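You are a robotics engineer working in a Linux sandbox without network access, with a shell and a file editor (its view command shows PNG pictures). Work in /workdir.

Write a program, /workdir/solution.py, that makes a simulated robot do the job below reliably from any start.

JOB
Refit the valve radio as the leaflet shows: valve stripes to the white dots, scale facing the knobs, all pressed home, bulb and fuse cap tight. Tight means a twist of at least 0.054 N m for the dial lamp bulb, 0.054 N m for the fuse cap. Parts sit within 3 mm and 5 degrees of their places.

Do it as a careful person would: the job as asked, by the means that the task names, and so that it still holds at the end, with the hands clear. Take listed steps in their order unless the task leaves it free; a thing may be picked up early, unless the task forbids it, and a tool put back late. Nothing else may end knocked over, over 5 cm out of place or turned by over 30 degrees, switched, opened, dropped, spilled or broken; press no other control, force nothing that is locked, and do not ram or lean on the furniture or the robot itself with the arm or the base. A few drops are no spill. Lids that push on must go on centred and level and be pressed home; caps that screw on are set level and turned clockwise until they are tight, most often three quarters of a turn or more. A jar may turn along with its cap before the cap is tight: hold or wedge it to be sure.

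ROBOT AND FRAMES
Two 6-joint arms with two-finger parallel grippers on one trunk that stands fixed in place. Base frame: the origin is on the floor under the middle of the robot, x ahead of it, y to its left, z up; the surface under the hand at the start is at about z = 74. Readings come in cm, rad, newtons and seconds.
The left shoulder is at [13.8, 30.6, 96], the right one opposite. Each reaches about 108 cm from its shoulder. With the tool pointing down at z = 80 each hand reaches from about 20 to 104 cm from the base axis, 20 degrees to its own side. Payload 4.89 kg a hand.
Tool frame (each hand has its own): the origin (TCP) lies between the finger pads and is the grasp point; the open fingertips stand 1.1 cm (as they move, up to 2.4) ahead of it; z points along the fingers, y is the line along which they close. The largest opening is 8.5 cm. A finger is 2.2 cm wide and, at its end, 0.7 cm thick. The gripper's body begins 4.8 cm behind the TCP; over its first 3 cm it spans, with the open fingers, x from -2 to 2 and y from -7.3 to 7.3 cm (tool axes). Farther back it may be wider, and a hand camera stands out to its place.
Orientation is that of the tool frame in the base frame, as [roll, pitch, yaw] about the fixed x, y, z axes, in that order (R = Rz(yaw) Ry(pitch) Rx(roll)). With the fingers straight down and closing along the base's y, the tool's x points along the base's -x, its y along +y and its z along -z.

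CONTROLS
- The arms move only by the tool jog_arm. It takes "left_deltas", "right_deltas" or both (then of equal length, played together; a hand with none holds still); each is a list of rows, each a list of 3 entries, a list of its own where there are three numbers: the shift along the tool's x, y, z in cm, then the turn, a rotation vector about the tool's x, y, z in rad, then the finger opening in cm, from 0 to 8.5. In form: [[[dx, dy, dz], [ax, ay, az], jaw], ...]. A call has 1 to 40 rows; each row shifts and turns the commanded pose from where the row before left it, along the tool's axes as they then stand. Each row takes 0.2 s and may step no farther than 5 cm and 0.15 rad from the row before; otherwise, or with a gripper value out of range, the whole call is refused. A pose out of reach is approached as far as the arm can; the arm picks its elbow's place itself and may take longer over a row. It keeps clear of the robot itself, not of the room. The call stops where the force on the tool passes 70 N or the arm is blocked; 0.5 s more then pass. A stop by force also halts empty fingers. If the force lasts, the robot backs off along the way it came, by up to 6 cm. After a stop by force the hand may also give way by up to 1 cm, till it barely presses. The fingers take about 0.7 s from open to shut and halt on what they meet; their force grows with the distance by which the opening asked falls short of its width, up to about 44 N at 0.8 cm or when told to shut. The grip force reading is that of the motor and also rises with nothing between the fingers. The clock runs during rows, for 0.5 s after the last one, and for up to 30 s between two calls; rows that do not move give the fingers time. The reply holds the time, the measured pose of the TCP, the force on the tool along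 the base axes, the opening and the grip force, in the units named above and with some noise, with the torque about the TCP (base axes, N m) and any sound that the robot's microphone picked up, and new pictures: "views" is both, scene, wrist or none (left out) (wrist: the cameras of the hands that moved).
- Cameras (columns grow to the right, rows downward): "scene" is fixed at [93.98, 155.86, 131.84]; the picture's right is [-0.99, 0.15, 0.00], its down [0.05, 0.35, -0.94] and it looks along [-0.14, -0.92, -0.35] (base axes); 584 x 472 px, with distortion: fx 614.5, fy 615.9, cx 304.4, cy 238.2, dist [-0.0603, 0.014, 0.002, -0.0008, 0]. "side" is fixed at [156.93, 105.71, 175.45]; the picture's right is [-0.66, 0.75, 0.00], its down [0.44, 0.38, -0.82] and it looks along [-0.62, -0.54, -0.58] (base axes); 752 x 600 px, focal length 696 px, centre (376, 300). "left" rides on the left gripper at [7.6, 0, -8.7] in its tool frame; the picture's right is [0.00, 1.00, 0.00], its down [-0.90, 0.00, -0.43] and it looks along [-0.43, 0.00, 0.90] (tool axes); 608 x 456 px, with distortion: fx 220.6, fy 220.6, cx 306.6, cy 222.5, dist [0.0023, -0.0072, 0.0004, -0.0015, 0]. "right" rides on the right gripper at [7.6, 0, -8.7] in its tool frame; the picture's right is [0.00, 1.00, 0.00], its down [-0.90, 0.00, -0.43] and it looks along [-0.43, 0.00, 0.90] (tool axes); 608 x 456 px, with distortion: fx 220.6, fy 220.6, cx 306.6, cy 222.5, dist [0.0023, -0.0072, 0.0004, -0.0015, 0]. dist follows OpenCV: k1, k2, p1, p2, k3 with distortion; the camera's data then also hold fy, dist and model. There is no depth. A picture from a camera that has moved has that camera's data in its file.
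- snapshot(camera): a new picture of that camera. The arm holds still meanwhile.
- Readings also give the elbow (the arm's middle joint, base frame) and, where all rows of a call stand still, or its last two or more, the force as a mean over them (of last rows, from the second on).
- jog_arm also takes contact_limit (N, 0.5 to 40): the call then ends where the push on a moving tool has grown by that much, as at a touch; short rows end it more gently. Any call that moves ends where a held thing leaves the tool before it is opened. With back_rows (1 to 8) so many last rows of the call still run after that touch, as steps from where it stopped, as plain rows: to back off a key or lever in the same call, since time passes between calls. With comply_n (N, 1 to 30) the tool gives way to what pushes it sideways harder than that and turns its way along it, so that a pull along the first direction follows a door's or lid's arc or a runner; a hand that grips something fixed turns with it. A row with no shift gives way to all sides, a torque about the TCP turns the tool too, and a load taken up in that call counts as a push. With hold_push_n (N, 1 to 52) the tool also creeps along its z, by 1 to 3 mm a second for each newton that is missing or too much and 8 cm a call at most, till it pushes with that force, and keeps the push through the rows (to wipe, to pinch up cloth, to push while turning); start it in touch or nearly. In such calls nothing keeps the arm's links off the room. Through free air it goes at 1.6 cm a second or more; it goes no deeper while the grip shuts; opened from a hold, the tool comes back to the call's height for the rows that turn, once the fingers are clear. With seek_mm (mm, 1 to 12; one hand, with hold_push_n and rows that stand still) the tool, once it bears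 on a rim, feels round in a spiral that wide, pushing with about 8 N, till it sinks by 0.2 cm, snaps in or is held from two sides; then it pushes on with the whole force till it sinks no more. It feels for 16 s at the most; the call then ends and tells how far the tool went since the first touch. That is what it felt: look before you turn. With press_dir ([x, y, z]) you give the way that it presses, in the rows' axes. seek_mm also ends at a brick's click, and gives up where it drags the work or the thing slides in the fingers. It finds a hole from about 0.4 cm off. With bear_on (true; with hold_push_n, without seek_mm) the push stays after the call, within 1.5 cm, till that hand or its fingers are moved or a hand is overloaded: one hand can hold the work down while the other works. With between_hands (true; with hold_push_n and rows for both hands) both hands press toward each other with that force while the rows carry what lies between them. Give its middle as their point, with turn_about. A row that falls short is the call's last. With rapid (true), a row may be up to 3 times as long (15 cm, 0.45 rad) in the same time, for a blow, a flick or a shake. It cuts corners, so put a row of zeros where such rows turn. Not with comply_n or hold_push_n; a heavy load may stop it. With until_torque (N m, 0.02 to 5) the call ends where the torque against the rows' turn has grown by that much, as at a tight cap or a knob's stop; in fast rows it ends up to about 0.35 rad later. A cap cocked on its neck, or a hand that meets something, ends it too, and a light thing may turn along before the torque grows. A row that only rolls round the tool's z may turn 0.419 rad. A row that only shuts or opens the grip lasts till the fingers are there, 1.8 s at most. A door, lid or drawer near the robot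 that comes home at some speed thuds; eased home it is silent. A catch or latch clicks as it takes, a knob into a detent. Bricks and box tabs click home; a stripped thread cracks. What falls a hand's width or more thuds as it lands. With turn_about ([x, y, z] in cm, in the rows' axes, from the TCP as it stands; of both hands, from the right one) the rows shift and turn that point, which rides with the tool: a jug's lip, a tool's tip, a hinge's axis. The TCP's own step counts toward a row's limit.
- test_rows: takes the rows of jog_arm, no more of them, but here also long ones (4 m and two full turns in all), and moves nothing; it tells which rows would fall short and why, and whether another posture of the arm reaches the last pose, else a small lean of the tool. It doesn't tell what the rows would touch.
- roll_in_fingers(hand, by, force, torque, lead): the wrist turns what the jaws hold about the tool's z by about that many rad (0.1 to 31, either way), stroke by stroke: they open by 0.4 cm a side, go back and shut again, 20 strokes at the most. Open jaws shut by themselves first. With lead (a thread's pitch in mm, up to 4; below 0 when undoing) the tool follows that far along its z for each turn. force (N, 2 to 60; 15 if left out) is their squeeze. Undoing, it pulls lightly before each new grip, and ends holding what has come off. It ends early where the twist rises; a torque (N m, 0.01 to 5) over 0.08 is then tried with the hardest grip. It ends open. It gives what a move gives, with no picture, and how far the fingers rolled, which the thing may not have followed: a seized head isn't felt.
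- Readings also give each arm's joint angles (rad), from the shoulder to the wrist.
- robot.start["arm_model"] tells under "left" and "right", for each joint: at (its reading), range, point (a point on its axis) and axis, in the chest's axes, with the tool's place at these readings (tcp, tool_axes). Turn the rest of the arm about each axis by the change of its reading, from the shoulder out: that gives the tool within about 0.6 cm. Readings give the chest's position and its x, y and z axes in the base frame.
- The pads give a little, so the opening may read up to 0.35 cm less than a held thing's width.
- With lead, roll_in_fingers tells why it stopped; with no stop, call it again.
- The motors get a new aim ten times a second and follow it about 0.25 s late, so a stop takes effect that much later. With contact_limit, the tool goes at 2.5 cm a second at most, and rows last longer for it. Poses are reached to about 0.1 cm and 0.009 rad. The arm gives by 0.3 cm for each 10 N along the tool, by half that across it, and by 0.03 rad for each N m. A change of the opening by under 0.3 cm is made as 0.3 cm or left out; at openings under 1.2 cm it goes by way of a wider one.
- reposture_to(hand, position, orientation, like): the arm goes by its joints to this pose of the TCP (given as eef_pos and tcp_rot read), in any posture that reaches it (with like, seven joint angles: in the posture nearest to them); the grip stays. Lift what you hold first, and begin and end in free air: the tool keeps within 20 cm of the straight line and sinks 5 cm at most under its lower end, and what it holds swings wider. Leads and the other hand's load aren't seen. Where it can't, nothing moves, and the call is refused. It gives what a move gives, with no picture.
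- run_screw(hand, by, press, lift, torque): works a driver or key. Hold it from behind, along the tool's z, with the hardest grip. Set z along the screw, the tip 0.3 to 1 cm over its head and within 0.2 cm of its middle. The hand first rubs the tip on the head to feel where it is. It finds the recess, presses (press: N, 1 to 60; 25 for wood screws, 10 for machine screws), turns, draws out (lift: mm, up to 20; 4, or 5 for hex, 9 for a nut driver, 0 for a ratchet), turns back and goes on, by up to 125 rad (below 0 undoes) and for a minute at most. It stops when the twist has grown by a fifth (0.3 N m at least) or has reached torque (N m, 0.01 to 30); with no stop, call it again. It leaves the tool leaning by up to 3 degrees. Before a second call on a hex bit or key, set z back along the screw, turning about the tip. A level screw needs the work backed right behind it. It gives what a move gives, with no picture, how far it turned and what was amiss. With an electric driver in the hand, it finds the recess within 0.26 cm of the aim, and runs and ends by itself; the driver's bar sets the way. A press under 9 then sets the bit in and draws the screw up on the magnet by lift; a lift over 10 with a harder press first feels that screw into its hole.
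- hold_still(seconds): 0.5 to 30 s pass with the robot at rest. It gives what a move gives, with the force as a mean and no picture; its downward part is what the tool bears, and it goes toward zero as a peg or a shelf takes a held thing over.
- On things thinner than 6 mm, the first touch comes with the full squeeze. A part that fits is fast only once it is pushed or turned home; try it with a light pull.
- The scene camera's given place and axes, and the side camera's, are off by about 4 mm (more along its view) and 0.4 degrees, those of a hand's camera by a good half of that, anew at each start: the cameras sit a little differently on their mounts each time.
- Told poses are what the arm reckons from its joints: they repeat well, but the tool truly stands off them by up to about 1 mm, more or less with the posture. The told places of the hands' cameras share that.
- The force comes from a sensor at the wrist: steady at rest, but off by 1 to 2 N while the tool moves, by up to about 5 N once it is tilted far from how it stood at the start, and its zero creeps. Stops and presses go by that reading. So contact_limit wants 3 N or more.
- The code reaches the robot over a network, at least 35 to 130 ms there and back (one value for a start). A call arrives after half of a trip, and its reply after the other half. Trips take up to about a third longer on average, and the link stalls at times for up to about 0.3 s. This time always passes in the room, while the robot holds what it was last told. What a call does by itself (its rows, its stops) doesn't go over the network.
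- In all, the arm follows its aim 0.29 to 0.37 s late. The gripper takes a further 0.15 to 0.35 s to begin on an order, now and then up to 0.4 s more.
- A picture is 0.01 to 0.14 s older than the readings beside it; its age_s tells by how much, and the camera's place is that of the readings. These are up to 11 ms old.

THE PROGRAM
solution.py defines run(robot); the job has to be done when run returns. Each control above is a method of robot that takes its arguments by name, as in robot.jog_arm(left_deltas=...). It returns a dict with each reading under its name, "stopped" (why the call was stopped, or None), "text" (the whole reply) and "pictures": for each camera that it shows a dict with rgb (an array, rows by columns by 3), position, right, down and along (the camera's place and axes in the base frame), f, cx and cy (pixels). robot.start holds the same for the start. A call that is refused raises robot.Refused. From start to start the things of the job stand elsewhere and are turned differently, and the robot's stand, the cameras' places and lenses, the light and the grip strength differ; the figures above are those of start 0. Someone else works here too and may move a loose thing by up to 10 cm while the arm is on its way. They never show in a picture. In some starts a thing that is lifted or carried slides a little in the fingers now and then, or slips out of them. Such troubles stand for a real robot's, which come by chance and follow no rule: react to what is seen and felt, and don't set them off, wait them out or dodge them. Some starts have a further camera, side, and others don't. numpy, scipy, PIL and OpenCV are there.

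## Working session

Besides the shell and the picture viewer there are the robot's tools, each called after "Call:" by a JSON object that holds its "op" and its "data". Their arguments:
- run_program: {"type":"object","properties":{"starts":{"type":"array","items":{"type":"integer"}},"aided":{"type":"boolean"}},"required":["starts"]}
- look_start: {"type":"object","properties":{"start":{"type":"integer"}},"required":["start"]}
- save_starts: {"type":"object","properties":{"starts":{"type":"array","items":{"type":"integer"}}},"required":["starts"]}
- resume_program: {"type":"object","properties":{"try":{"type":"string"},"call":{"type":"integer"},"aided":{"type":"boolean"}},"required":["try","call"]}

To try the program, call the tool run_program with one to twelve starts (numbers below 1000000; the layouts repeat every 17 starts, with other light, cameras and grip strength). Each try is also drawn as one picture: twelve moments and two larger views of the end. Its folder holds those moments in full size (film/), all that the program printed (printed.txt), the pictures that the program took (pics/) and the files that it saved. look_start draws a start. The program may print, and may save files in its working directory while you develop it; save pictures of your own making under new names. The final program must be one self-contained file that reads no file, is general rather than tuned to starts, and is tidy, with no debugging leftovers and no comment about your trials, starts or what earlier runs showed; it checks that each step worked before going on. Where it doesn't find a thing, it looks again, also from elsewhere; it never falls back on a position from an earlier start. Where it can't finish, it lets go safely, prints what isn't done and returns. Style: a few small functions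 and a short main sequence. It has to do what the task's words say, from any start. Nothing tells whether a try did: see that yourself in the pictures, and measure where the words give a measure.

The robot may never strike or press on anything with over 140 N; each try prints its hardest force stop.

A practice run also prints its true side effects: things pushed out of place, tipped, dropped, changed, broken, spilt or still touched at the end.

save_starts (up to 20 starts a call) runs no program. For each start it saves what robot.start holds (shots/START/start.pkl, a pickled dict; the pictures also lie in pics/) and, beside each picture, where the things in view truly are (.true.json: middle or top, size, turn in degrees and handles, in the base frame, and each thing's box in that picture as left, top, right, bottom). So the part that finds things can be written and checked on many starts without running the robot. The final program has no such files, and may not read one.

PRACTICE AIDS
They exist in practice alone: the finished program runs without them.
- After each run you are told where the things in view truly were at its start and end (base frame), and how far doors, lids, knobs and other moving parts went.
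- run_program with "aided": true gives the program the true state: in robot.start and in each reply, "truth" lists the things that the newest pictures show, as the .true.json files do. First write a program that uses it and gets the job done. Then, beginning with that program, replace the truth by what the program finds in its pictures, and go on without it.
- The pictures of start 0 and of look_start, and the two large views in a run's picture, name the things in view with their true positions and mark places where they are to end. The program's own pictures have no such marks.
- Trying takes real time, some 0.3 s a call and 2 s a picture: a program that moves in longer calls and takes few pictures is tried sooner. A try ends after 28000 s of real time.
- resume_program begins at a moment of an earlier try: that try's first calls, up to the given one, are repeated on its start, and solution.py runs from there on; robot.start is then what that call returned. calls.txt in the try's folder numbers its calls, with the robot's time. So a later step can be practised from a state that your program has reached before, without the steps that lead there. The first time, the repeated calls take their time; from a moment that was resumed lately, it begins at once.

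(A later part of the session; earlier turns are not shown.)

Call:
{"op": "run_program", "data": {"starts": [124,125,126,127,128,129,130,131,132,133,134,135]}}

```text
start 124: the program ran to its end; ended at 2517 s after 1458 calls; force stops 0; side effects: none; picture: runs/037_start124/film.png
truly, at the start (base frame, cm): radio chassis middle [72.0, -36.8, 78.8], turned 180.0 degrees; mains fuse middle [42.0, -22.3, 76.4], turned 179.0 degrees; tuning scale middle [35.7, -27.2, 81.2], turned 89.0 degrees; rectifier valve middle [103.1, -12.6, 75.5], turned 175.0 degrees; output valve middle [90.9, -18.7, 75.5], turned 78.0 degrees; detector valve middle [82.0, -18.9, 75.4], turned -38.0 degrees; amplifier valve middle [80.9, -50.8, 75.4], turned 48.0 degrees; mixer valve middle [90.3, -12.6, 75.4], turned 118.0 degrees; square coil can middle [103.3, -48.8, 75.5], turned -24.0 degrees; square coil can middle [83.6, -13.6, 75.5], turned 56.0 degrees; smoothing capacitor middle [70.8, -14.5, 75.5], turned -66.0 degrees; voltage plug middle [111.0, -47.5, 75.0], turned 72.0 degrees; telescopic aerial middle [107.9, -42.6, 80.1], turned -91.0 degrees; round screening can middle [46.9, -38.8, 79.5], turned 179.0 degrees; round screening can middle [40.7, -38.7, 79.5], turned 179.0 degrees; control knob middle [46.8, -32.8, 77.1], turned 179.0 degrees
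truly, at the end (base frame, cm): radio chassis middle [72.0, -36.7, 78.8], turned 180.0 degrees; tuning scale middle [68.9, -46.7, 83.6], turned 180.0 degrees; rectifier valve middle [85.0, -35.5, 81.9], turned -90.0 degrees; output valve middle [78.4, -35.5, 81.6], turned -90.0 degrees; detector valve middle [72.0, -35.5, 81.0], turned -90.0 degrees; amplifier valve middle [65.5, -35.4, 81.0], turned -90.0 degrees; mixer valve middle [59.0, -35.5, 81.0], turned -91.0 degrees; square coil can middle [63.0, -41.9, 80.8], turned 90.0 degrees; square coil can middle [69.4, -41.9, 80.8], turned 90.0 degrees; smoothing capacitor middle [76.8, -41.9, 80.9], turned 90.0 degrees; voltage plug middle [79.5, -28.7, 79.1], turned 90.0 degrees; telescopic aerial middle [87.0, -46.2, 82.4], turned 180.0 degrees; round screening can middle [59.0, -35.5, 82.0], turned 180.0 degrees; round screening can middle [65.5, -35.5, 82.0], turned -165.0 degrees; control knob middle [65.5, -28.5, 79.9], turned -135.0 degrees; control knob middle [59.0, -28.5, 79.9], turned -150.0 degrees
output: the fingers met something on their way down
plug: the arm touched something
failed []
calls 1458 time 2516.5 cpu 174

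start 125: the program ran to its end; ended at 2646 s after 1403 calls; force stops 0; side effects: none; picture: runs/037_start125/film.png
truly, at the start (base frame, cm): radio chassis middle [73.4, 28.5, 78.8], turned -135.0 degrees; mains fuse middle [45.0, 14.6, 76.4], turned -136.0 degrees; tuning scale middle [44.1, 6.7, 81.2], turned 134.0 degrees; rectifier valve middle [107.9, 53.1, 75.5], turned 129.0 degrees; output valve middle [97.4, 56.4, 79.3], turned -45.0 degrees; detector valve middle [104.8, 43.0, 75.4], turned 121.0 degrees; amplifier valve middle [102.5, 36.5, 75.4], turned -6.0 degrees; mixer valve middle [89.6, 71.1, 75.4], turned -150.0 degrees; square coil can middle [75.9, 51.9, 75.5], turned 116.0 degrees; square coil can middle [77.0, 65.0, 75.5], turned 44.0 degrees; smoothing capacitor middle [64.0, 48.7, 75.5], turned -87.0 degrees; voltage plug middle [86.9, 42.4, 75.0], turned -62.0 degrees; telescopic aerial middle [102.7, 51.1, 80.1], turned -45.0 degrees; round screening can middle [60.3, 6.4, 79.5], turned -136.0 degrees; round screening can middle [55.8, 2.1, 79.5], turned -136.0 degrees; control knob middle [56.0, 10.6, 77.1], turned -136.0 degrees
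truly, at the end (base frame, cm): radio chassis middle [73.4, 28.5, 78.8], turned -135.0 degrees; tuning scale middle [78.2, 19.3, 83.6], turned -135.0 degrees; rectifier valve middle [81.6, 38.5, 81.9], turned -45.0 degrees; output valve middle [77.0, 34.0, 81.6], turned -45.0 degrees; detector valve middle [72.5, 29.4, 81.0], turned -45.0 degrees; amplifier valve middle [67.9, 24.8, 81.0], turned -44.0 degrees; mixer valve middle [63.3, 20.2, 81.0], turned -45.0 degrees; square coil can middle [75.2, 23.1, 80.8], turned 135.0 degrees; square coil can middle [70.6, 18.5, 80.8], turned 135.0 degrees; smoothing capacitor middle [80.4, 28.3, 80.9], turned 135.0 degrees; voltage plug middle [73.0, 39.5, 79.1], turned 135.0 degrees; telescopic aerial middle [90.6, 32.4, 82.4], turned -105.0 degrees; round screening can middle [63.3, 20.2, 82.0], turned -145.0 degrees; round screening can middle [67.9, 24.8, 82.0], turned -104.0 degrees; control knob middle [62.9, 29.7, 79.9], turned -120.0 degrees; control knob middle [58.3, 25.1, 79.9], turned -104.0 degrees
failed []
calls 1403 time 2645.6 cpu 153

start 126: the program ran to its end; ended at 2667 s after 1491 calls; force stops 0; side effects: none; picture: runs/037_start126/film.png
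truly, at the start (base frame, cm): radio chassis middle [64.9, 35.4, 78.8], turned 135.0 degrees; mains fuse middle [47.0, 20.4, 76.4], turned -141.0 degrees; tuning scale middle [45.3, 12.6, 81.2], turned 129.0 degrees; rectifier valve middle [103.8, 49.4, 75.5], turned -128.0 degrees; output valve middle [83.3, 47.7, 75.5], turned 108.0 degrees; detector valve middle [82.0, 40.9, 75.4], turned -14.0 degrees; amplifier valve middle [107.6, 60.5, 75.4], turned -168.0 degrees; mixer valve middle [69.0, 56.3, 75.4], turned 173.0 degrees; square coil can middle [97.5, 42.1, 75.5], turned 95.0 degrees; square coil can middle [109.0, 54.2, 75.5], turned 87.0 degrees; smoothing capacitor middle [75.3, 57.6, 75.5], turned 38.0 degrees; voltage plug middle [98.7, 69.1, 75.0], turned -135.0 degrees; telescopic aerial middle [102.7, 58.2, 80.1], turned -45.0 degrees; round screening can middle [61.4, 10.9, 79.5], turned -141.0 degrees; round screening can middle [56.5, 7.0, 79.5], turned -141.0 degrees; control knob middle [57.5, 15.4, 77.1], turned -141.0 degrees
truly, at the end (base frame, cm): radio chassis middle [64.9, 35.4, 78.8], turned 135.0 degrees; mains fuse middle [80.6, 31.2, 80.4], turned -134.0 degrees; tuning scale middle [55.7, 30.5, 83.6], turned 135.0 degrees; rectifier valve middle [75.0, 27.1, 81.9], turned -135.0 degrees; output valve middle [70.4, 31.7, 81.6], turned -135.0 degrees; detector valve middle [65.8, 36.3, 81.0], turned -134.0 degrees; amplifier valve middle [61.2, 40.9, 81.0], turned -134.0 degrees; mixer valve middle [56.6, 45.5, 81.0], turned -135.0 degrees; square coil can middle [59.5, 33.5, 80.8], turned 45.0 degrees; square coil can middle [55.0, 38.1, 80.8], turned 45.0 degrees; smoothing capacitor middle [64.7, 28.4, 80.9], turned -135.0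 degrees; voltage plug middle [76.0, 35.8, 79.1], turned 45.0 degrees; telescopic aerial middle [68.9, 18.1, 82.4], turned -45.0 degrees; round screening can middle [56.6, 45.5, 82.0], turned -120.0 degrees; round screening can middle [61.2, 40.9, 82.0], turned -120.0 degrees; control knob middle [70.8, 41.3, 79.9], turned -105.0 degrees
failed []
calls 1491 time 2666.9 cpu 177

start 127: the program ran to its end; ended at 2305 s after 1275 calls; force stops 0; side effects: none; picture: runs/037_start127/film.png
truly, at the start (base frame, cm): radio chassis middle [73.4, 28.5, 78.8], turned -135.0 degrees; mains fuse middle [45.3, 11.6, 76.4], turned -149.0 degrees; tuning scale middle [42.6, 4.1, 81.2], turned 121.0 degrees; rectifier valve middle [74.6, 64.1, 75.5], turned -138.0 degrees; output valve middle [67.7, 47.7, 75.5], turned 72.0 degrees; detector valve middle [88.5, 47.5, 78.7], turned -45.0 degrees; amplifier valve middle [108.2, 44.8, 75.4], turned 63.0 degrees; mixer valve middle [102.3, 58.0, 75.4], turned 49.0 degrees; square coil can middle [73.0, 53.7, 75.5], turned -170.0 degrees; square coil can middle [97.4, 32.2, 75.5], turned 55.0 degrees; smoothing capacitor middle [101.4, 36.6, 75.5], turned -18.0 degrees; voltage plug middle [66.1, 53.0, 75.0], turned 109.0 degrees; telescopic aerial middle [102.7, 51.1, 80.1], turned -45.0 degrees; round screening can middle [58.3, 0.2, 79.5], turned -149.0 degrees; round screening can middle [53.0, -3.0, 79.5], turned -149.0 degrees; control knob middle [55.1, 5.3, 77.1], turned -149.0 degrees
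truly, at the end (base frame, cm): radio chassis middle [73.3, 28.4, 78.8], turned -135.0 degrees; tuning scale middle [78.2, 19.2, 83.6], turned -135.0 degrees; rectifier valve middle [81.7, 38.5, 81.9], turned -46.0 degrees; output valve middle [77.0, 33.9, 81.6], turned -45.0 degrees; detector valve middle [72.4, 29.3, 81.0], turned -45.0 degrees; amplifier valve middle [67.8, 24.8, 81.0], turned -45.0 degrees; mixer valve middle [63.3, 20.2, 81.0], turned -45.0 degrees; square coil can middle [75.2, 23.0, 80.8], turned 135.0 degrees; square coil can middle [70.6, 18.5, 80.8], turned 45.0 degrees; smoothing capacitor middle [80.4, 28.2, 80.9], turned 135.0 degrees; voltage plug middle [73.0, 39.5, 79.1], turned 135.0 degrees; telescopic aerial middle [90.6, 32.4, 82.4], turned -105.0 degrees; round screening can middle [67.9, 24.7, 82.0], turned -120.0 degrees; round screening can middle [63.3, 20.1, 82.0], turned -150.0 degrees; control knob middle [62.9, 29.7, 79.9], turned -120.0 degrees; control knob middle [58.3, 25.1, 79.9], turned -120.0 degrees
failed []
calls 1275 time 2305.3 cpu 139

start 128: the program ran to its end; ended at 2228 s after 1249 calls; force stops 0; side effects: none; picture: runs/037_start128/film.png
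truly, at the start (base frame, cm): radio chassis middle [69.9, -32.9, 78.8], turned 94.0 degrees; mains fuse middle [40.8, -24.5, 76.4], turned -176.0 degrees; tuning scale middle [35.0, -30.0, 81.2], turned 94.0 degrees; rectifier valve middle [102.5, -41.5, 79.6], turned -90.0 degrees; output valve middle [110.6, -48.4, 75.5], turned -25.0 degrees; detector valve middle [85.5, -41.4, 75.4], turned -122.0 degrees; amplifier valve middle [102.8, -34.3, 78.7], turned 57.0 degrees; mixer valve middle [102.0, -53.7, 75.4], turned 101.0 degrees; square coil can middle [91.5, -12.3, 75.5], turned -35.0 degrees; square coil can middle [87.7, -49.6, 75.5], turned -106.0 degrees; smoothing capacitor middle [91.1, -42.8, 75.5], turned -117.0 degrees; voltage plug middle [89.5, -23.9, 75.0], turned 22.0 degrees; telescopic aerial middle [108.8, -41.5, 80.1], turned -90.0 degrees; round screening can middle [47.2, -40.6, 79.5], turned -176.0 degrees; round screening can middle [41.0, -41.1, 79.5], turned -176.0 degrees; control knob middle [46.5, -34.6, 77.1], turned -176.0 degrees
truly, at the end (base frame, cm): radio chassis middle [69.9, -32.9, 78.8], turned 94.0 degrees; tuning scale middle [59.8, -30.6, 83.6], turned 94.0 degrees; rectifier valve middle [72.2, -45.8, 81.9], turned -176.0 degrees; output valve middle [71.7, -39.3, 81.6], turned -176.0 degrees; detector valve middle [71.2, -32.8, 81.0], turned -176.0 degrees; amplifier valve middle [70.7, -26.4, 81.0], turned -175.0 degrees; mixer valve middle [70.3, -19.8, 81.0], turned -176.0 degrees; square coil can middle [64.6, -30.8, 80.8], turned 4.0 degrees; square coil can middle [64.2, -24.3, 80.8], turned 4.0 degrees; smoothing capacitor middle [65.2, -38.1, 80.9], turned -176.0 degrees; voltage plug middle [78.5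, -39.8, 79.1], turned 4.0 degrees; telescopic aerial middle [61.6, -48.6, 82.4], turned -101.0 degrees; round screening can middle [70.2, -19.8, 82.0], turned -131.0 degrees; round screening can middle [70.7, -26.3, 82.0], turned 171.0 degrees; control knob middle [77.7, -25.8, 79.9], turned -161.0 degrees; control knob middle [77.2, -19.3, 79.9], turned -162.0 degrees
failed []
calls 1249 time 2227.6 cpu 133

start 129: the program ran to its end; ended at 2854 s after 1585 calls; force stops 0; side effects: none; picture: runs/037_start129/film.png
truly, at the start (base frame, cm): radio chassis middle [76.9, 24.9, 78.8], turned -135.0 degrees; mains fuse middle [53.4, 2.8, 76.4], turned -142.0 degrees; tuning scale middle [51.5, -4.9, 81.2], turned 128.0 degrees; rectifier valve middle [95.2, 22.6, 75.5], turned -134.0 degrees; output valve middle [101.0, 52.9, 79.3], turned -45.0 degrees; detector valve middle [103.7, 56.2, 75.4], turned -127.0 degrees; amplifier valve middle [101.6, 35.5, 75.4], turned 118.0 degrees; mixer valve middle [75.4, 45.4, 75.4], turned 70.0 degrees; square coil can middle [72.0, 54.6, 75.5], turned 133.0 degrees; square coil can middle [83.8, 65.5, 75.5], turned -122.0 degrees; smoothing capacitor middle [110.9, 41.0, 75.5], turned -35.0 degrees; voltage plug middle [57.4, 39.2, 75.0], turned -70.0 degrees; telescopic aerial middle [106.3, 47.6, 80.1], turned -45.0 degrees; round screening can middle [67.6, -7.1, 79.5], turned -142.0 degrees; round screening can middle [62.6, -10.9, 79.5], turned -142.0 degrees; control knob middle [63.7, -2.4, 77.1], turned -142.0 degrees
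truly, at the end (base frame, cm): radio chassis middle [76.9, 24.9, 78.8], turned -135.0 degrees; mains fuse middle [81.1, 40.6, 80.4], turned -106.0 degrees; tuning scale middle [81.7, 15.7, 83.6], turned -135.0 degrees; rectifier valve middle [85.2, 35.0, 81.9], turned -45.0 degrees; output valve middle [80.6, 30.4, 81.6], turned -44.0 degrees; detector valve middle [76.0, 25.8, 81.0], turned -45.0 degrees; amplifier valve middle [71.4, 21.3, 81.0], turned -45.0 degrees; mixer valve middle [66.8, 16.6, 81.0], turned -45.0 degrees; square coil can middle [74.2, 14.9, 80.8], turned 135.0 degrees; square coil can middle [78.7, 19.5, 80.8], turned 135.0 degrees; smoothing capacitor middle [83.9, 24.7, 80.9], turned -45.0 degrees; voltage plug middle [76.5, 35.9, 79.1], turned 135.0 degrees; telescopic aerial middle [94.2, 28.9, 82.4], turned -75.0 degrees; round screening can middle [71.4, 21.2, 82.0], turned -120.0 degrees; round screening can middle [66.8, 16.6, 82.0], turned -150.0 degrees; control knob middle [71.0, 30.8, 79.9], turned -120.0 degrees
capacitor: it does not sit home
rectifier: it is no longer where it was
failed []
calls 1585 time 2854.0 cpu 189

start 130: the program ran to its end; ended at 2502 s after 1419 calls; force stops 0; side effects: none; picture: runs/037_start130/film.png
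truly, at the start (base frame, cm): radio chassis middle [70.5, 24.3, 78.8], turned -58.0 degrees; mains fuse middle [46.8, 11.5, 76.4], turned -132.0 degrees; tuning scale middle [46.4, 3.6, 81.2], turned 138.0 degrees; rectifier valve middle [111.0, 42.5, 75.5], turned -166.0 degrees; output valve middle [87.5, 37.0, 75.5], turned 22.0 degrees; detector valve middle [93.6, 33.7, 75.4], turned -98.0 degrees; amplifier valve middle [92.5, 68.4, 75.4], turned 43.0 degrees; mixer valve middle [103.8, 35.4, 75.4], turned 109.0 degrees; square coil can middle [104.8, 56.0, 75.5], turned 132.0 degrees; square coil can middle [97.1, 27.6, 75.5], turned 176.0 degrees; smoothing capacitor middle [83.6, 40.5, 75.5], turned 157.0 degrees; voltage plug middle [72.6, 50.3, 75.0], turned 117.0 degrees; telescopic aerial middle [106.3, 47.6, 80.1], turned -45.0 degrees; round screening can middle [62.6, 4.4, 79.5], turned -132.0 degrees; round screening can middle [58.5, -0.2, 79.5], turned -132.0 degrees; control knob middle [58.0, 8.3, 77.1], turned -132.0 degrees
truly, at the end (base frame, cm): radio chassis middle [70.5, 24.3, 78.8], turned -58.0 degrees; tuning scale middle [80.5, 27.1, 83.6], turned -58.0 degrees; rectifier valve middle [62.5, 34.5, 81.9], turned 33.0 degrees; output valve middle [66.0, 29.1, 81.6], turned 32.0 degrees; detector valve middle [69.5, 23.6, 81.0], turned 33.0 degrees; amplifier valve middle [72.9, 18.1, 81.0], turned 33.0 degrees; mixer valve middle [76.3, 12.6, 81.0], turned 32.0 degrees; square coil can middle [79.7, 19.4, 80.8], turned -148.0 degrees; square coil can middle [76.2, 24.9, 80.9], turned -148.0 degrees; smoothing capacitor middle [72.3, 31.1, 80.9], turned 32.0 degrees; voltage plug middle [59.7, 26.3, 79.1], turned -148.0 degrees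; telescopic aerial middle [70.4, 42.0, 82.4], turned -13.0 degrees; round screening can middle [72.9, 18.1, 82.0], turned -117.0 degrees; round screening can middle [76.4, 12.6, 82.0], turned -148.0 degrees; control knob middle [63.5, 19.9, 79.9], turned -132.0 degrees; control knob middle [70.5, 8.9, 79.9], turned -117.0 degrees
failed []
calls 1419 time 2501.6 cpu 154

start 131: the program ran to its end; ended at 2446 s after 1377 calls; force stops 0; side effects: none; picture: runs/037_start131/film.png
truly, at the start (base frame, cm): radio chassis middle [73.4, 28.5, 78.8], turned -135.0 degrees; mains fuse middle [41.6, 16.6, 76.4], turned -132.0 degrees; tuning scale middle [41.2, 8.7, 81.2], turned 138.0 degrees; rectifier valve middle [102.2, 40.1, 75.5], turned -172.0 degrees; output valve middle [107.4, 53.1, 75.5], turned -45.0 degrees; detector valve middle [82.9, 52.8, 78.7], turned 164.0 degrees; amplifier valve middle [97.2, 34.7, 75.4], turned 26.0 degrees; mixer valve middle [72.3, 57.0, 75.4], turned -141.0 degrees; square coil can middle [73.3, 49.0, 75.5], turned 46.0 degrees; square coil can middle [76.7, 66.0, 75.5], turned -137.0 degrees; smoothing capacitor middle [87.7, 57.3, 78.6], turned -45.0 degrees; voltage plug middle [92.3, 61.6, 76.8], turned -72.0 degrees; telescopic aerial middle [102.7, 51.1, 80.1], turned -45.0 degrees; round screening can middle [57.4, 9.6, 79.5], turned -132.0 degrees; round screening can middle [53.2, 4.9, 79.5], turned -132.0 degrees; control knob middle [52.7, 13.4, 77.1], turned -132.0 degrees
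truly, at the end (base frame, cm): radio chassis middle [73.4, 28.5, 78.8], turned -135.0 degrees; tuning scale middle [78.3, 19.2, 83.6], turned -135.0 degrees; rectifier valve middle [81.7, 38.6, 81.9], turned -45.0 degrees; output valve middle [77.1, 33.9, 81.6], turned -45.0 degrees; detector valve middle [72.5, 29.3, 81.0], turned -45.0 degrees; amplifier valve middle [67.9, 24.7, 81.0], turned -44.0 degrees; mixer valve middle [63.3, 20.1, 81.0], turned -45.0 degrees; square coil can middle [70.6, 18.5, 80.8], turned 135.0 degrees; square coil can middle [75.2, 23.1, 80.8], turned 135.0 degrees; smoothing capacitor middle [80.4, 28.2, 80.9], turned 135.0 degrees; voltage plug middle [73.0, 39.5, 79.1], turned 135.0 degrees; telescopic aerial middle [90.7, 32.4, 82.4], turned -105.0 degrees; round screening can middle [63.3, 20.2, 82.0], turned -150.0 degrees; round screening can middle [67.9, 24.8, 82.0], turned -102.0 degrees; control knob middle [67.5, 34.3, 79.9], turned -120.0 degrees; control knob middle [62.9, 29.7, 79.9], turned -105.0 degrees
coil can: the fingers met something on their way down
output: the arm was stopped on its way (stopped in row 4 (left hand): the held thing left the tool; the commanded pose is now the measured one)
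amplifier: the arm was stopped on its way (stopped in row 1 (left hand): the held thing left the tool; the commanded pose is now the measured one)
failed []
calls 1377 time 2446.2 cpu 197

start 132: the program ran to its end; ended at 2355 s after 1284 calls; force stops 0; side effects: none; picture: runs/037_start132/film.png
truly, at the start (base frame, cm): radio chassis middle [73.4, 28.5, 78.8], turned -135.0 degrees; mains fuse middle [47.5, 6.8, 76.4], turned -127.0 degrees; tuning scale middle [47.7, -1.2, 81.2], turned 143.0 degrees; rectifier valve middle [98.3, 46.7, 79.6], turned -45.0 degrees; output valve middle [78.0, 66.8, 75.5], turned 35.0 degrees; detector valve middle [106.4, 47.4, 75.4], turned -57.0 degrees; amplifier valve middle [101.8, 39.2, 75.4], turned -70.0 degrees; mixer valve middle [111.8, 48.9, 75.4], turned -44.0 degrees; square coil can middle [101.9, 59.6, 75.5], turned -40.0 degrees; square coil can middle [72.1, 57.0, 75.5], turned -45.0 degrees; smoothing capacitor middle [67.0, 46.3, 75.5], turned 30.0 degrees; voltage plug middle [69.9, 52.9, 75.0], turned 160.0 degrees; telescopic aerial middle [102.7, 51.2, 80.1], turned -45.0 degrees; round screening can middle [63.7, 0.9, 79.5], turned -127.0 degrees; round screening can middle [60.0, -4.0, 79.5], turned -127.0 degrees; control knob middle [58.8, 4.4, 77.1], turned -127.0 degrees
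truly, at the end (base frame, cm): radio chassis middle [73.3, 28.5, 78.8], turned -135.0 degrees; tuning scale middle [78.2, 19.4, 83.6], turned -135.0 degrees; rectifier valve middle [81.7, 38.6, 81.9], turned -45.0 degrees; output valve middle [77.0, 34.0, 81.6], turned -45.0 degrees; detector valve middle [72.5, 29.4, 81.0], turned -45.0 degrees; amplifier valve middle [67.8, 24.8, 81.0], turned -45.0 degrees; mixer valve middle [63.3, 20.2, 81.0], turned -45.0 degrees; square coil can middle [70.6, 18.5, 80.8], turned 135.0 degrees; square coil can middle [75.2, 23.1, 80.8], turned 135.0 degrees; smoothing capacitor middle [80.4, 28.3, 80.9], turned 135.0 degrees; voltage plug middle [73.0, 39.5, 79.1], turned 135.0 degrees; telescopic aerial middle [90.6, 32.4, 82.4], turned -105.0 degrees; round screening can middle [67.9, 24.8, 82.0], turned -104.0 degrees; round screening can middle [63.3, 20.2, 82.0], turned -144.0 degrees; control knob middle [62.9, 29.7, 79.9], turned -105.0 degrees; control knob middle [58.3, 25.1, 79.9], turned -105.0 degrees
amplifier: it slipped out of the fingers
failed []
calls 1284 time 2355.2 cpu 139

start 133: the program ran to its end; ended at 2475 s after 1354 calls; force stops 0; side effects: none; picture: runs/037_start133/film.png
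truly, at the start (base frame, cm): radio chassis middle [73.4, 28.5, 78.8], turned -135.0 degrees; mains fuse middle [40.4, 15.7, 76.4], turned -135.0 degrees; tuning scale middle [39.6, 7.7, 81.2], turned 135.0 degrees; rectifier valve middle [100.6, 39.8, 75.5], turned 33.0 degrees; output valve middle [102.0, 58.0, 75.5], turned 136.0 degrees; detector valve middle [74.2, 54.3, 75.4], turned -174.0 degrees; amplifier valve middle [81.5, 48.5, 75.4], turned 54.0 degrees; mixer valve middle [106.5, 45.7, 75.4], turned 111.0 degrees; square coil can middle [66.1, 52.4, 75.5], turned -64.0 degrees; square coil can middle [72.0, 47.1, 75.5], turned -134.0 degrees; smoothing capacitor middle [63.6, 46.6, 75.5], turned 84.0 degrees; voltage plug middle [96.0, 31.5, 75.0], turned 179.0 degrees; telescopic aerial middle [102.7, 51.1, 80.1], turned -45.0 degrees; round screening can middle [55.7, 7.8, 79.5], turned -135.0 degrees; round screening can middle [51.4, 3.3, 79.5], turned -135.0 degrees; control knob middle [51.3, 11.8, 77.1], turned -135.0 degrees
truly, at the end (base frame, cm): radio chassis middle [73.3, 28.5, 78.8], turned -135.0 degrees; mains fuse middle [77.6, 44.1, 80.4], turned -106.0 degrees; tuning scale middle [78.2, 19.3, 83.6], turned -135.0 degrees; rectifier valve middle [81.7, 38.6, 81.9], turned -45.0 degrees; output valve middle [77.0, 33.9, 81.6], turned -44.0 degrees; detector valve middle [72.5, 29.4, 81.0], turned -45.0 degrees; amplifier valve middle [67.9, 24.8, 81.0], turned -44.0 degrees; mixer valve middle [63.3, 20.2, 81.0], turned -45.0 degrees; square coil can middle [75.2, 23.1, 80.8], turned 135.0 degrees; square coil can middle [70.6, 18.5, 80.8], turned 135.0 degrees; smoothing capacitor middle [80.4, 28.2, 80.9], turned 135.0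 degrees; voltage plug middle [73.0, 39.5, 79.1], turned 135.0 degrees; telescopic aerial middle [90.6, 32.4, 82.4], turned -105.0 degrees; round screening can middle [63.3, 20.2, 82.0], turned -149.0 degrees; round screening can middle [67.9, 24.8, 82.0], turned -102.0 degrees; control knob middle [62.9, 29.7, 79.9], turned -120.0 degrees
output: the arm was stopped on its way (stopped in row 4 (left hand): the held thing left the tool; the commanded pose is now the measured one)
failed []
calls 1354 time 2474.8 cpu 177

start 134: the program ran to its end; ended at 2246 s after 1295 calls; force stops 0; side effects: none; picture: runs/037_start134/film.png
truly, at the start (base frame, cm): radio chassis middle [76.9, 25.0, 78.8], turned -135.0 degrees; mains fuse middle [50.1, 12.9, 76.4], turned -138.0 degrees; tuning scale middle [48.9, 5.0, 81.2], turned 132.0 degrees; rectifier valve middle [105.0, 26.5, 75.5], turned 155.0 degrees; output valve middle [70.8, 41.4, 75.5], turned -174.0 degrees; detector valve middle [73.9, 47.5, 75.4], turned -143.0 degrees; amplifier valve middle [95.0, 38.8, 78.7], turned -46.0 degrees; mixer valve middle [94.3, 48.6, 78.7], turned -46.0 degrees; square coil can middle [95.9, 62.9, 75.5], turned 126.0 degrees; square coil can middle [72.3, 56.8, 75.5], turned -7.0 degrees; smoothing capacitor middle [111.3, 40.6, 75.5], turned 41.0 degrees; voltage plug middle [63.9, 33.3, 75.0], turned 173.0 degrees; telescopic aerial middle [104.0, 47.7, 80.1], turned -46.0 degrees; round screening can middle [65.0, 4.2, 79.5], turned -138.0 degrees; round screening can middle [60.4, 0.0, 79.5], turned -138.0 degrees; control knob middle [60.9, 8.5, 77.1], turned -138.0 degrees
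truly, at the end (base frame, cm): radio chassis middle [76.9, 25.0, 78.8], turned -135.0 degrees; tuning scale middle [81.8, 15.8, 83.6], turned -135.0 degrees; rectifier valve middle [85.2, 35.1, 81.9], turned -45.0 degrees; output valve middle [80.6, 30.4, 81.6], turned -44.0 degrees; detector valve middle [76.0, 25.9, 81.0], turned -45.0 degrees; amplifier valve middle [71.4, 21.2, 81.0], turned -44.0 degrees; mixer valve middle [66.9, 16.6, 81.0], turned -45.0 degrees; square coil can middle [74.2, 15.0, 80.8], turned 135.0 degrees; square coil can middle [78.8, 19.6, 80.8], turned 135.0 degrees; smoothing capacitor middle [83.9, 24.7, 80.9], turned 135.0 degrees; voltage plug middle [76.5, 35.9, 79.1], turned 135.0 degrees; telescopic aerial middle [94.2, 28.9, 82.4], turned -90.0 degrees; round screening can middle [66.8, 16.6, 82.0], turned -149.0 degrees; round screening can middle [71.4, 21.2, 82.0], turned -104.0 degrees; control knob middle [71.1, 30.8, 79.9], turned -120.0 degrees; control knob middle [61.9, 21.6, 79.9], turned -119.0 degrees
failed []
calls 1295 time 2245.9 cpu 135

start 135: the program ran to its end; ended at 2887 s after 1556 calls; force stops 0; side effects: none; picture: runs/037_start135/film.png
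truly, at the start (base frame, cm): radio chassis middle [73.4, 28.5, 78.8], turned -135.0 degrees; mains fuse middle [41.9, 13.3, 76.4], turned -130.0 degrees; tuning scale middle [41.6, 5.3, 81.2], turned 140.0 degrees; rectifier valve middle [98.8, 37.6, 75.5], turned 129.0 degrees; output valve middle [69.5, 59.0, 75.5], turned 73.0 degrees; detector valve middle [76.8, 52.7, 75.4], turned 51.0 degrees; amplifier valve middle [112.0, 48.7, 75.4], turned 124.0 degrees; mixer valve middle [65.3, 54.5, 75.4], turned 170.0 degrees; square coil can middle [75.1, 67.2, 75.5], turned 27.0 degrees; square coil can middle [81.9, 72.8, 75.5], turned 145.0 degrees; smoothing capacitor middle [107.0, 42.4, 75.5], turned 66.0 degrees; voltage plug middle [57.9, 45.0, 75.0], turned 98.0 degrees; telescopic aerial middle [102.3, 52.3, 80.1], turned -47.0 degrees; round screening can middle [57.8, 6.5, 79.5], turned -130.0 degrees; round screening can middle [53.7, 1.8, 79.5], turned -130.0 degrees; control knob middle [53.1, 10.2, 77.1], turned -130.0 degrees
truly, at the end (base frame, cm): radio chassis middle [73.3, 28.5, 78.8], turned -135.0 degrees; tuning scale middle [78.2, 19.3, 83.6], turned -135.0 degrees; rectifier valve middle [81.7, 38.6, 81.9], turned -44.0 degrees; output valve middle [77.1, 34.0, 81.6], turned -45.0 degrees; detector valve middle [72.5, 29.4, 81.0], turned -44.0 degrees; amplifier valve middle [67.9, 24.7, 81.0], turned -45.0 degrees; mixer valve middle [63.3, 20.2, 81.0], turned -45.0 degrees; square coil can middle [70.6, 18.5, 80.8], turned 135.0 degrees; square coil can middle [75.2, 23.1, 80.8], turned 135.0 degrees; smoothing capacitor middle [80.4, 28.2, 80.9], turned 135.0 degrees; voltage plug middle [72.9, 39.5, 79.1], turned 135.0 degrees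; telescopic aerial middle [90.6, 32.4, 82.4], turned -104.0 degrees; round screening can middle [63.3, 20.2, 82.0], turned -150.0 degrees; round screening can middle [67.9, 24.8, 82.0], turned -105.0 degrees; control knob middle [62.9, 29.7, 79.9], turned -105.0 degrees; control knob middle [58.3, 25.1, 79.9], turned -104.0 degrees
capacitor: it did not go in
failed []
calls 1556 time 2886.8 cpu 170
```

```bash
cd /workdir
for s in 124 129 131 135; do echo == $s; grep -n -B7 -A3 '!!' runs/037_start$s/log.txt | grep -v "slipped" | cut -c1-190 | head -48; done
```

```text
== 124
186- 607 1044s c107     Bench.find_parts -> output (91.74 -14.56 75.47 ax-103 el0) r1.00 
187- 607 1044s c107   inspect -> (91.74 -14.56 75.47 ax-103 el0) roll_known False 
188- 607 1044s c112   next_move -> 28 options; tilt90 z6.2 x2.1 w2.94 sl0.4 c10.0 goal(83.34 -16.22 75.46 ax-163 el0) seat=False
189- 609 1057s c112   close_in -> False (91.74 -14.55 75.47 ax-103 el0) 
190- 609 1057s c117   next_move -> 20 options; tilt90 z6.2 x2.1 w2.94 sl0.2 c10.3 goal(78.83 -16.24 75.46 ax-163 el0) seat=False
191- 611 1064s c117   close_in -> True (91.74 -14.55 75.47 ax-103 el0) 
192- 611 1064s c117   pick tilt90 z6.2 x2.1 w2.94 sl0.2 c10.3 goal(78.83 -16.24 75.46 ax-163 el0)
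193: 617 1071s c117     !! pick the fingers met something on their way down
194- 617 1071s c117   recover 
195- 619 1073s c117   inspect output
196- 623 1079s c118     Bench.find_parts -> output (89.73 -16.23 75.47 ax-104 el0) r0.73 
--
394-1153 1954s c160   drag 
395-1159 1972s c160   inspect plug
396-1163 1980s c161     Bench.find_parts -> plug (110.14 -45.42 75.00 ax-98 el0) r0.71 
397-1163 1980s c161   inspect -> (110.14 -45.42 75.00 ax-98 el0) roll_known True 
398-1163 1980s c161   next_move -> 0 options; None seat=True
399-1163 1980s c163   drag_plan -> (array([-10.  ,   0.24,   0.  ]), array([-10.  ,   0.24,   0.  ]))
400-1163 1980s c163   drag 
401:1169 2000s c163     !! drag the arm touched something
402-1169 2000s c163   recover 
403-1171 2003s c163   inspect plug
404-1175 2007s c164     Bench.find_parts -> plug (111.19 -46.32 75.00 ax-125 el0) r0.84 
== 129
137- 433  761s c 89     Hand.seek -> sunk 0.28 at [83.91 24.39 83.72] 
138- 435  782s c 89     Hand.seek -> sunk 0.25 at [84.66 24.29 83.46] 
139- 435  782s c 89     feel_socket -> True H 0.73 (84.33 24.17 78.09 up yaw-165 tilt3.7)
140- 446  794s c 89     ease_down -> height 0.51 lever [0.15 0.52] at [84.69 24.03 83.24]
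141- 448  798s c 89   press_home 
142- 466  819s c 89     ease_down -> height 0.93 lever [ 0.83 -0.99] at [83.88 24.67 87.81]
143- 500  856s c 89     ease_down -> height -2.30 lever [6. 4.] at [82.77 22.43 84.52]
144: 501  858s c 89     !! press_home it does not sit home
145- 501  858s c 89   recover 
146- 503  860s c 89   inspect capacitor
147- 507  868s c 92     Bench.find_parts -> capacitor (82.21 27.25 80.13 ax-79 el0) r0.64 
--
273- 857 1594s c125         heard: snap
274- 860 1597s c125     ease_down -> height -0.09 lever [ 0.84 -0.6 ] at [80.51 30.48 83.3 ]
275- 862 1601s c125 fit #8 rectifier
276- 862 1601s c125   inspect rectifier
277- 866 1608s c126     Bench.find_parts -> rectifier (91.94 19.52 75.49 ax45 el0) r0.57 
278- 866 1608s c126   inspect -> (91.94 19.52 75.49 ax45 el0) roll_known False 
279- 866 1608s c132   next_move -> 4 options; tilt110 z4.2 x1.6 w2.98 sl0.4 c7.5 goal(60.81 41.63 75.49 ax15 el0) seat=False
280: 868 1620s c132   !! close_in it is no longer where it was
281- 868 1620s c132   recover 
282- 870 1622s c132   inspect rectifier
283- 874 1629s c134     Bench.find_parts -> rectifier None r0.57 
== 131
81- 256  402s c 61 fit #3 coil can
82- 256  402s c 61   inspect coil can
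83- 260  410s c 65     Bench.find_parts -> coil can (75.57 51.35 75.48 ax-134 el0) r0.43 
84- 260  410s c 66   inspect -> (75.57 51.35 75.48 ax-134 el0) roll_known True 
85- 260  410s c 66   next_move -> 92 options; tilt60 z4.3 x2.6 w2.96 sl0.2 c3.3 goal(70.56 18.37 77.35 up yaw45 tilt0.0) seat=True
86- 262  420s c 67   close_in -> True (75.57 51.39 75.48 ax-133 el0) 
87- 262  420s c 67   pick tilt60 z4.3 x2.6 w2.96 sl0.2 c3.3 goal(70.56 18.37 77.35 up yaw45 tilt0.0)
88: 267  426s c 67     !! pick the fingers met something on their way down
89- 267  426s c 67   recover 
90- 269  429s c 67   inspect coil can
91- 273  437s c 69     Bench.find_parts -> coil can (72.53 50.98 75.48 ax-133 el0) r0.41 
--
196- 582 1048s c100   inspect output
197- 586 1056s c101     Bench.find_parts -> output (110.94 48.63 75.47 ax135 el0) r0.69 
198- 586 1056s c101   inspect -> (110.94 48.63 75.47 ax135 el0) roll_known False 
199- 586 1056s c108   next_move -> 4 options; tilt50 z3.1 x1.8 w2.94 sl0.7 c8.8 goal(62.74 42.14 75.47 ax-165 el0) seat=False
200- 588 1072s c108   close_in -> True (110.93 48.64 75.47 ax135 el0) 
201- 588 1072s c108   pick tilt50 z3.1 x1.8 w2.94 sl0.7 c8.8 goal(62.74 42.14 75.47 ax-165 el0)
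202- 599 1087s c108   pick -> True open 2.92
203: 600 1089s c108   !! travel the arm was stopped on its way (stopped in row 4 (left hand): the held thing left the tool; the commanded pose is now the measured one)
204- 600 1089s c108   recover 
205- 602 1090s c108   inspect output
206- 606 1098s c111     Bench.find_parts -> output (114.36 42.81 75.47 ax123 el0) r0.78 
--
322- 899 1642s c168   inspect amplifier
323- 903 1652s c168     Bench.find_parts -> amplifier (98.08 31.24 75.52 ax105 el-2) r1.00 
324- 903 1652s c168   inspect -> (98.08 31.24 75.52 ax105 el-2) roll_known False 
325- 903 1652s c170   next_move -> 82 options; tilt60 z5.6 x1.5 w2.64 sl0.7 c2.1 goal(83.16 52.76 75.10 up yaw105 tilt0.0) seat=False
326- 905 1661s c170   close_in -> True (98.08 31.22 75.52 ax105 el-2) 
327- 905 1661s c170   pick tilt60 z5.6 x1.5 w2.64 sl0.7 c2.1 goal(83.16 52.76 75.10 up yaw105 tilt0.0)
328- 910 1670s c170   pick -> True open 2.32
329: 911 1671s c170   !! travel the arm was stopped on its way (stopped in row 1 (left hand): the held thing left the tool; the commanded pose is now the measured one)
330- 911 1671s c170   recover 
331- 913 1673s c170   inspect amplifier
332- 917 1679s c175     Bench.find_parts -> amplifier (99.59 32.32 75.52 ax105 el-2) r0.64 
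== 135
144- 426  782s c 95     feel_socket -> False H 3.29 (80.08 28.18 80.64 up yaw34 tilt0.3)
145- 434  807s c 95     Hand.seek -> sunk 0.17 at [81.35 27.56 85.84] 
146- 436  815s c 95     feel_socket -> False H 3.11 (81.23 27.50 80.46 up yaw34 tilt1.0)
147- 442  838s c 95     Hand.seek -> sunk 0.05 at [80.64 28.34 85.94] 
148- 444  846s c 95     feel_socket -> False H 3.21 (80.53 28.24 80.56 up yaw34 tilt0.1)
149- 452  871s c 95     Hand.seek -> sunk 0.08 at [80.43 27.83 85.85] 
150- 454  879s c 95     feel_socket -> False H 3.14 (80.38 27.78 80.49 up yaw34 tilt0.4)
151: 455  880s c 95     !! set_in it did not go in
152- 455  880s c 95   recover 
153- 457  886s c 96     measure_load 
154- 458  886s c 96     measure_load -> hold change [-0.  0.  0.] [ 0.05  0.04 -0.  ] deck [-0.  0.  0.] 
```

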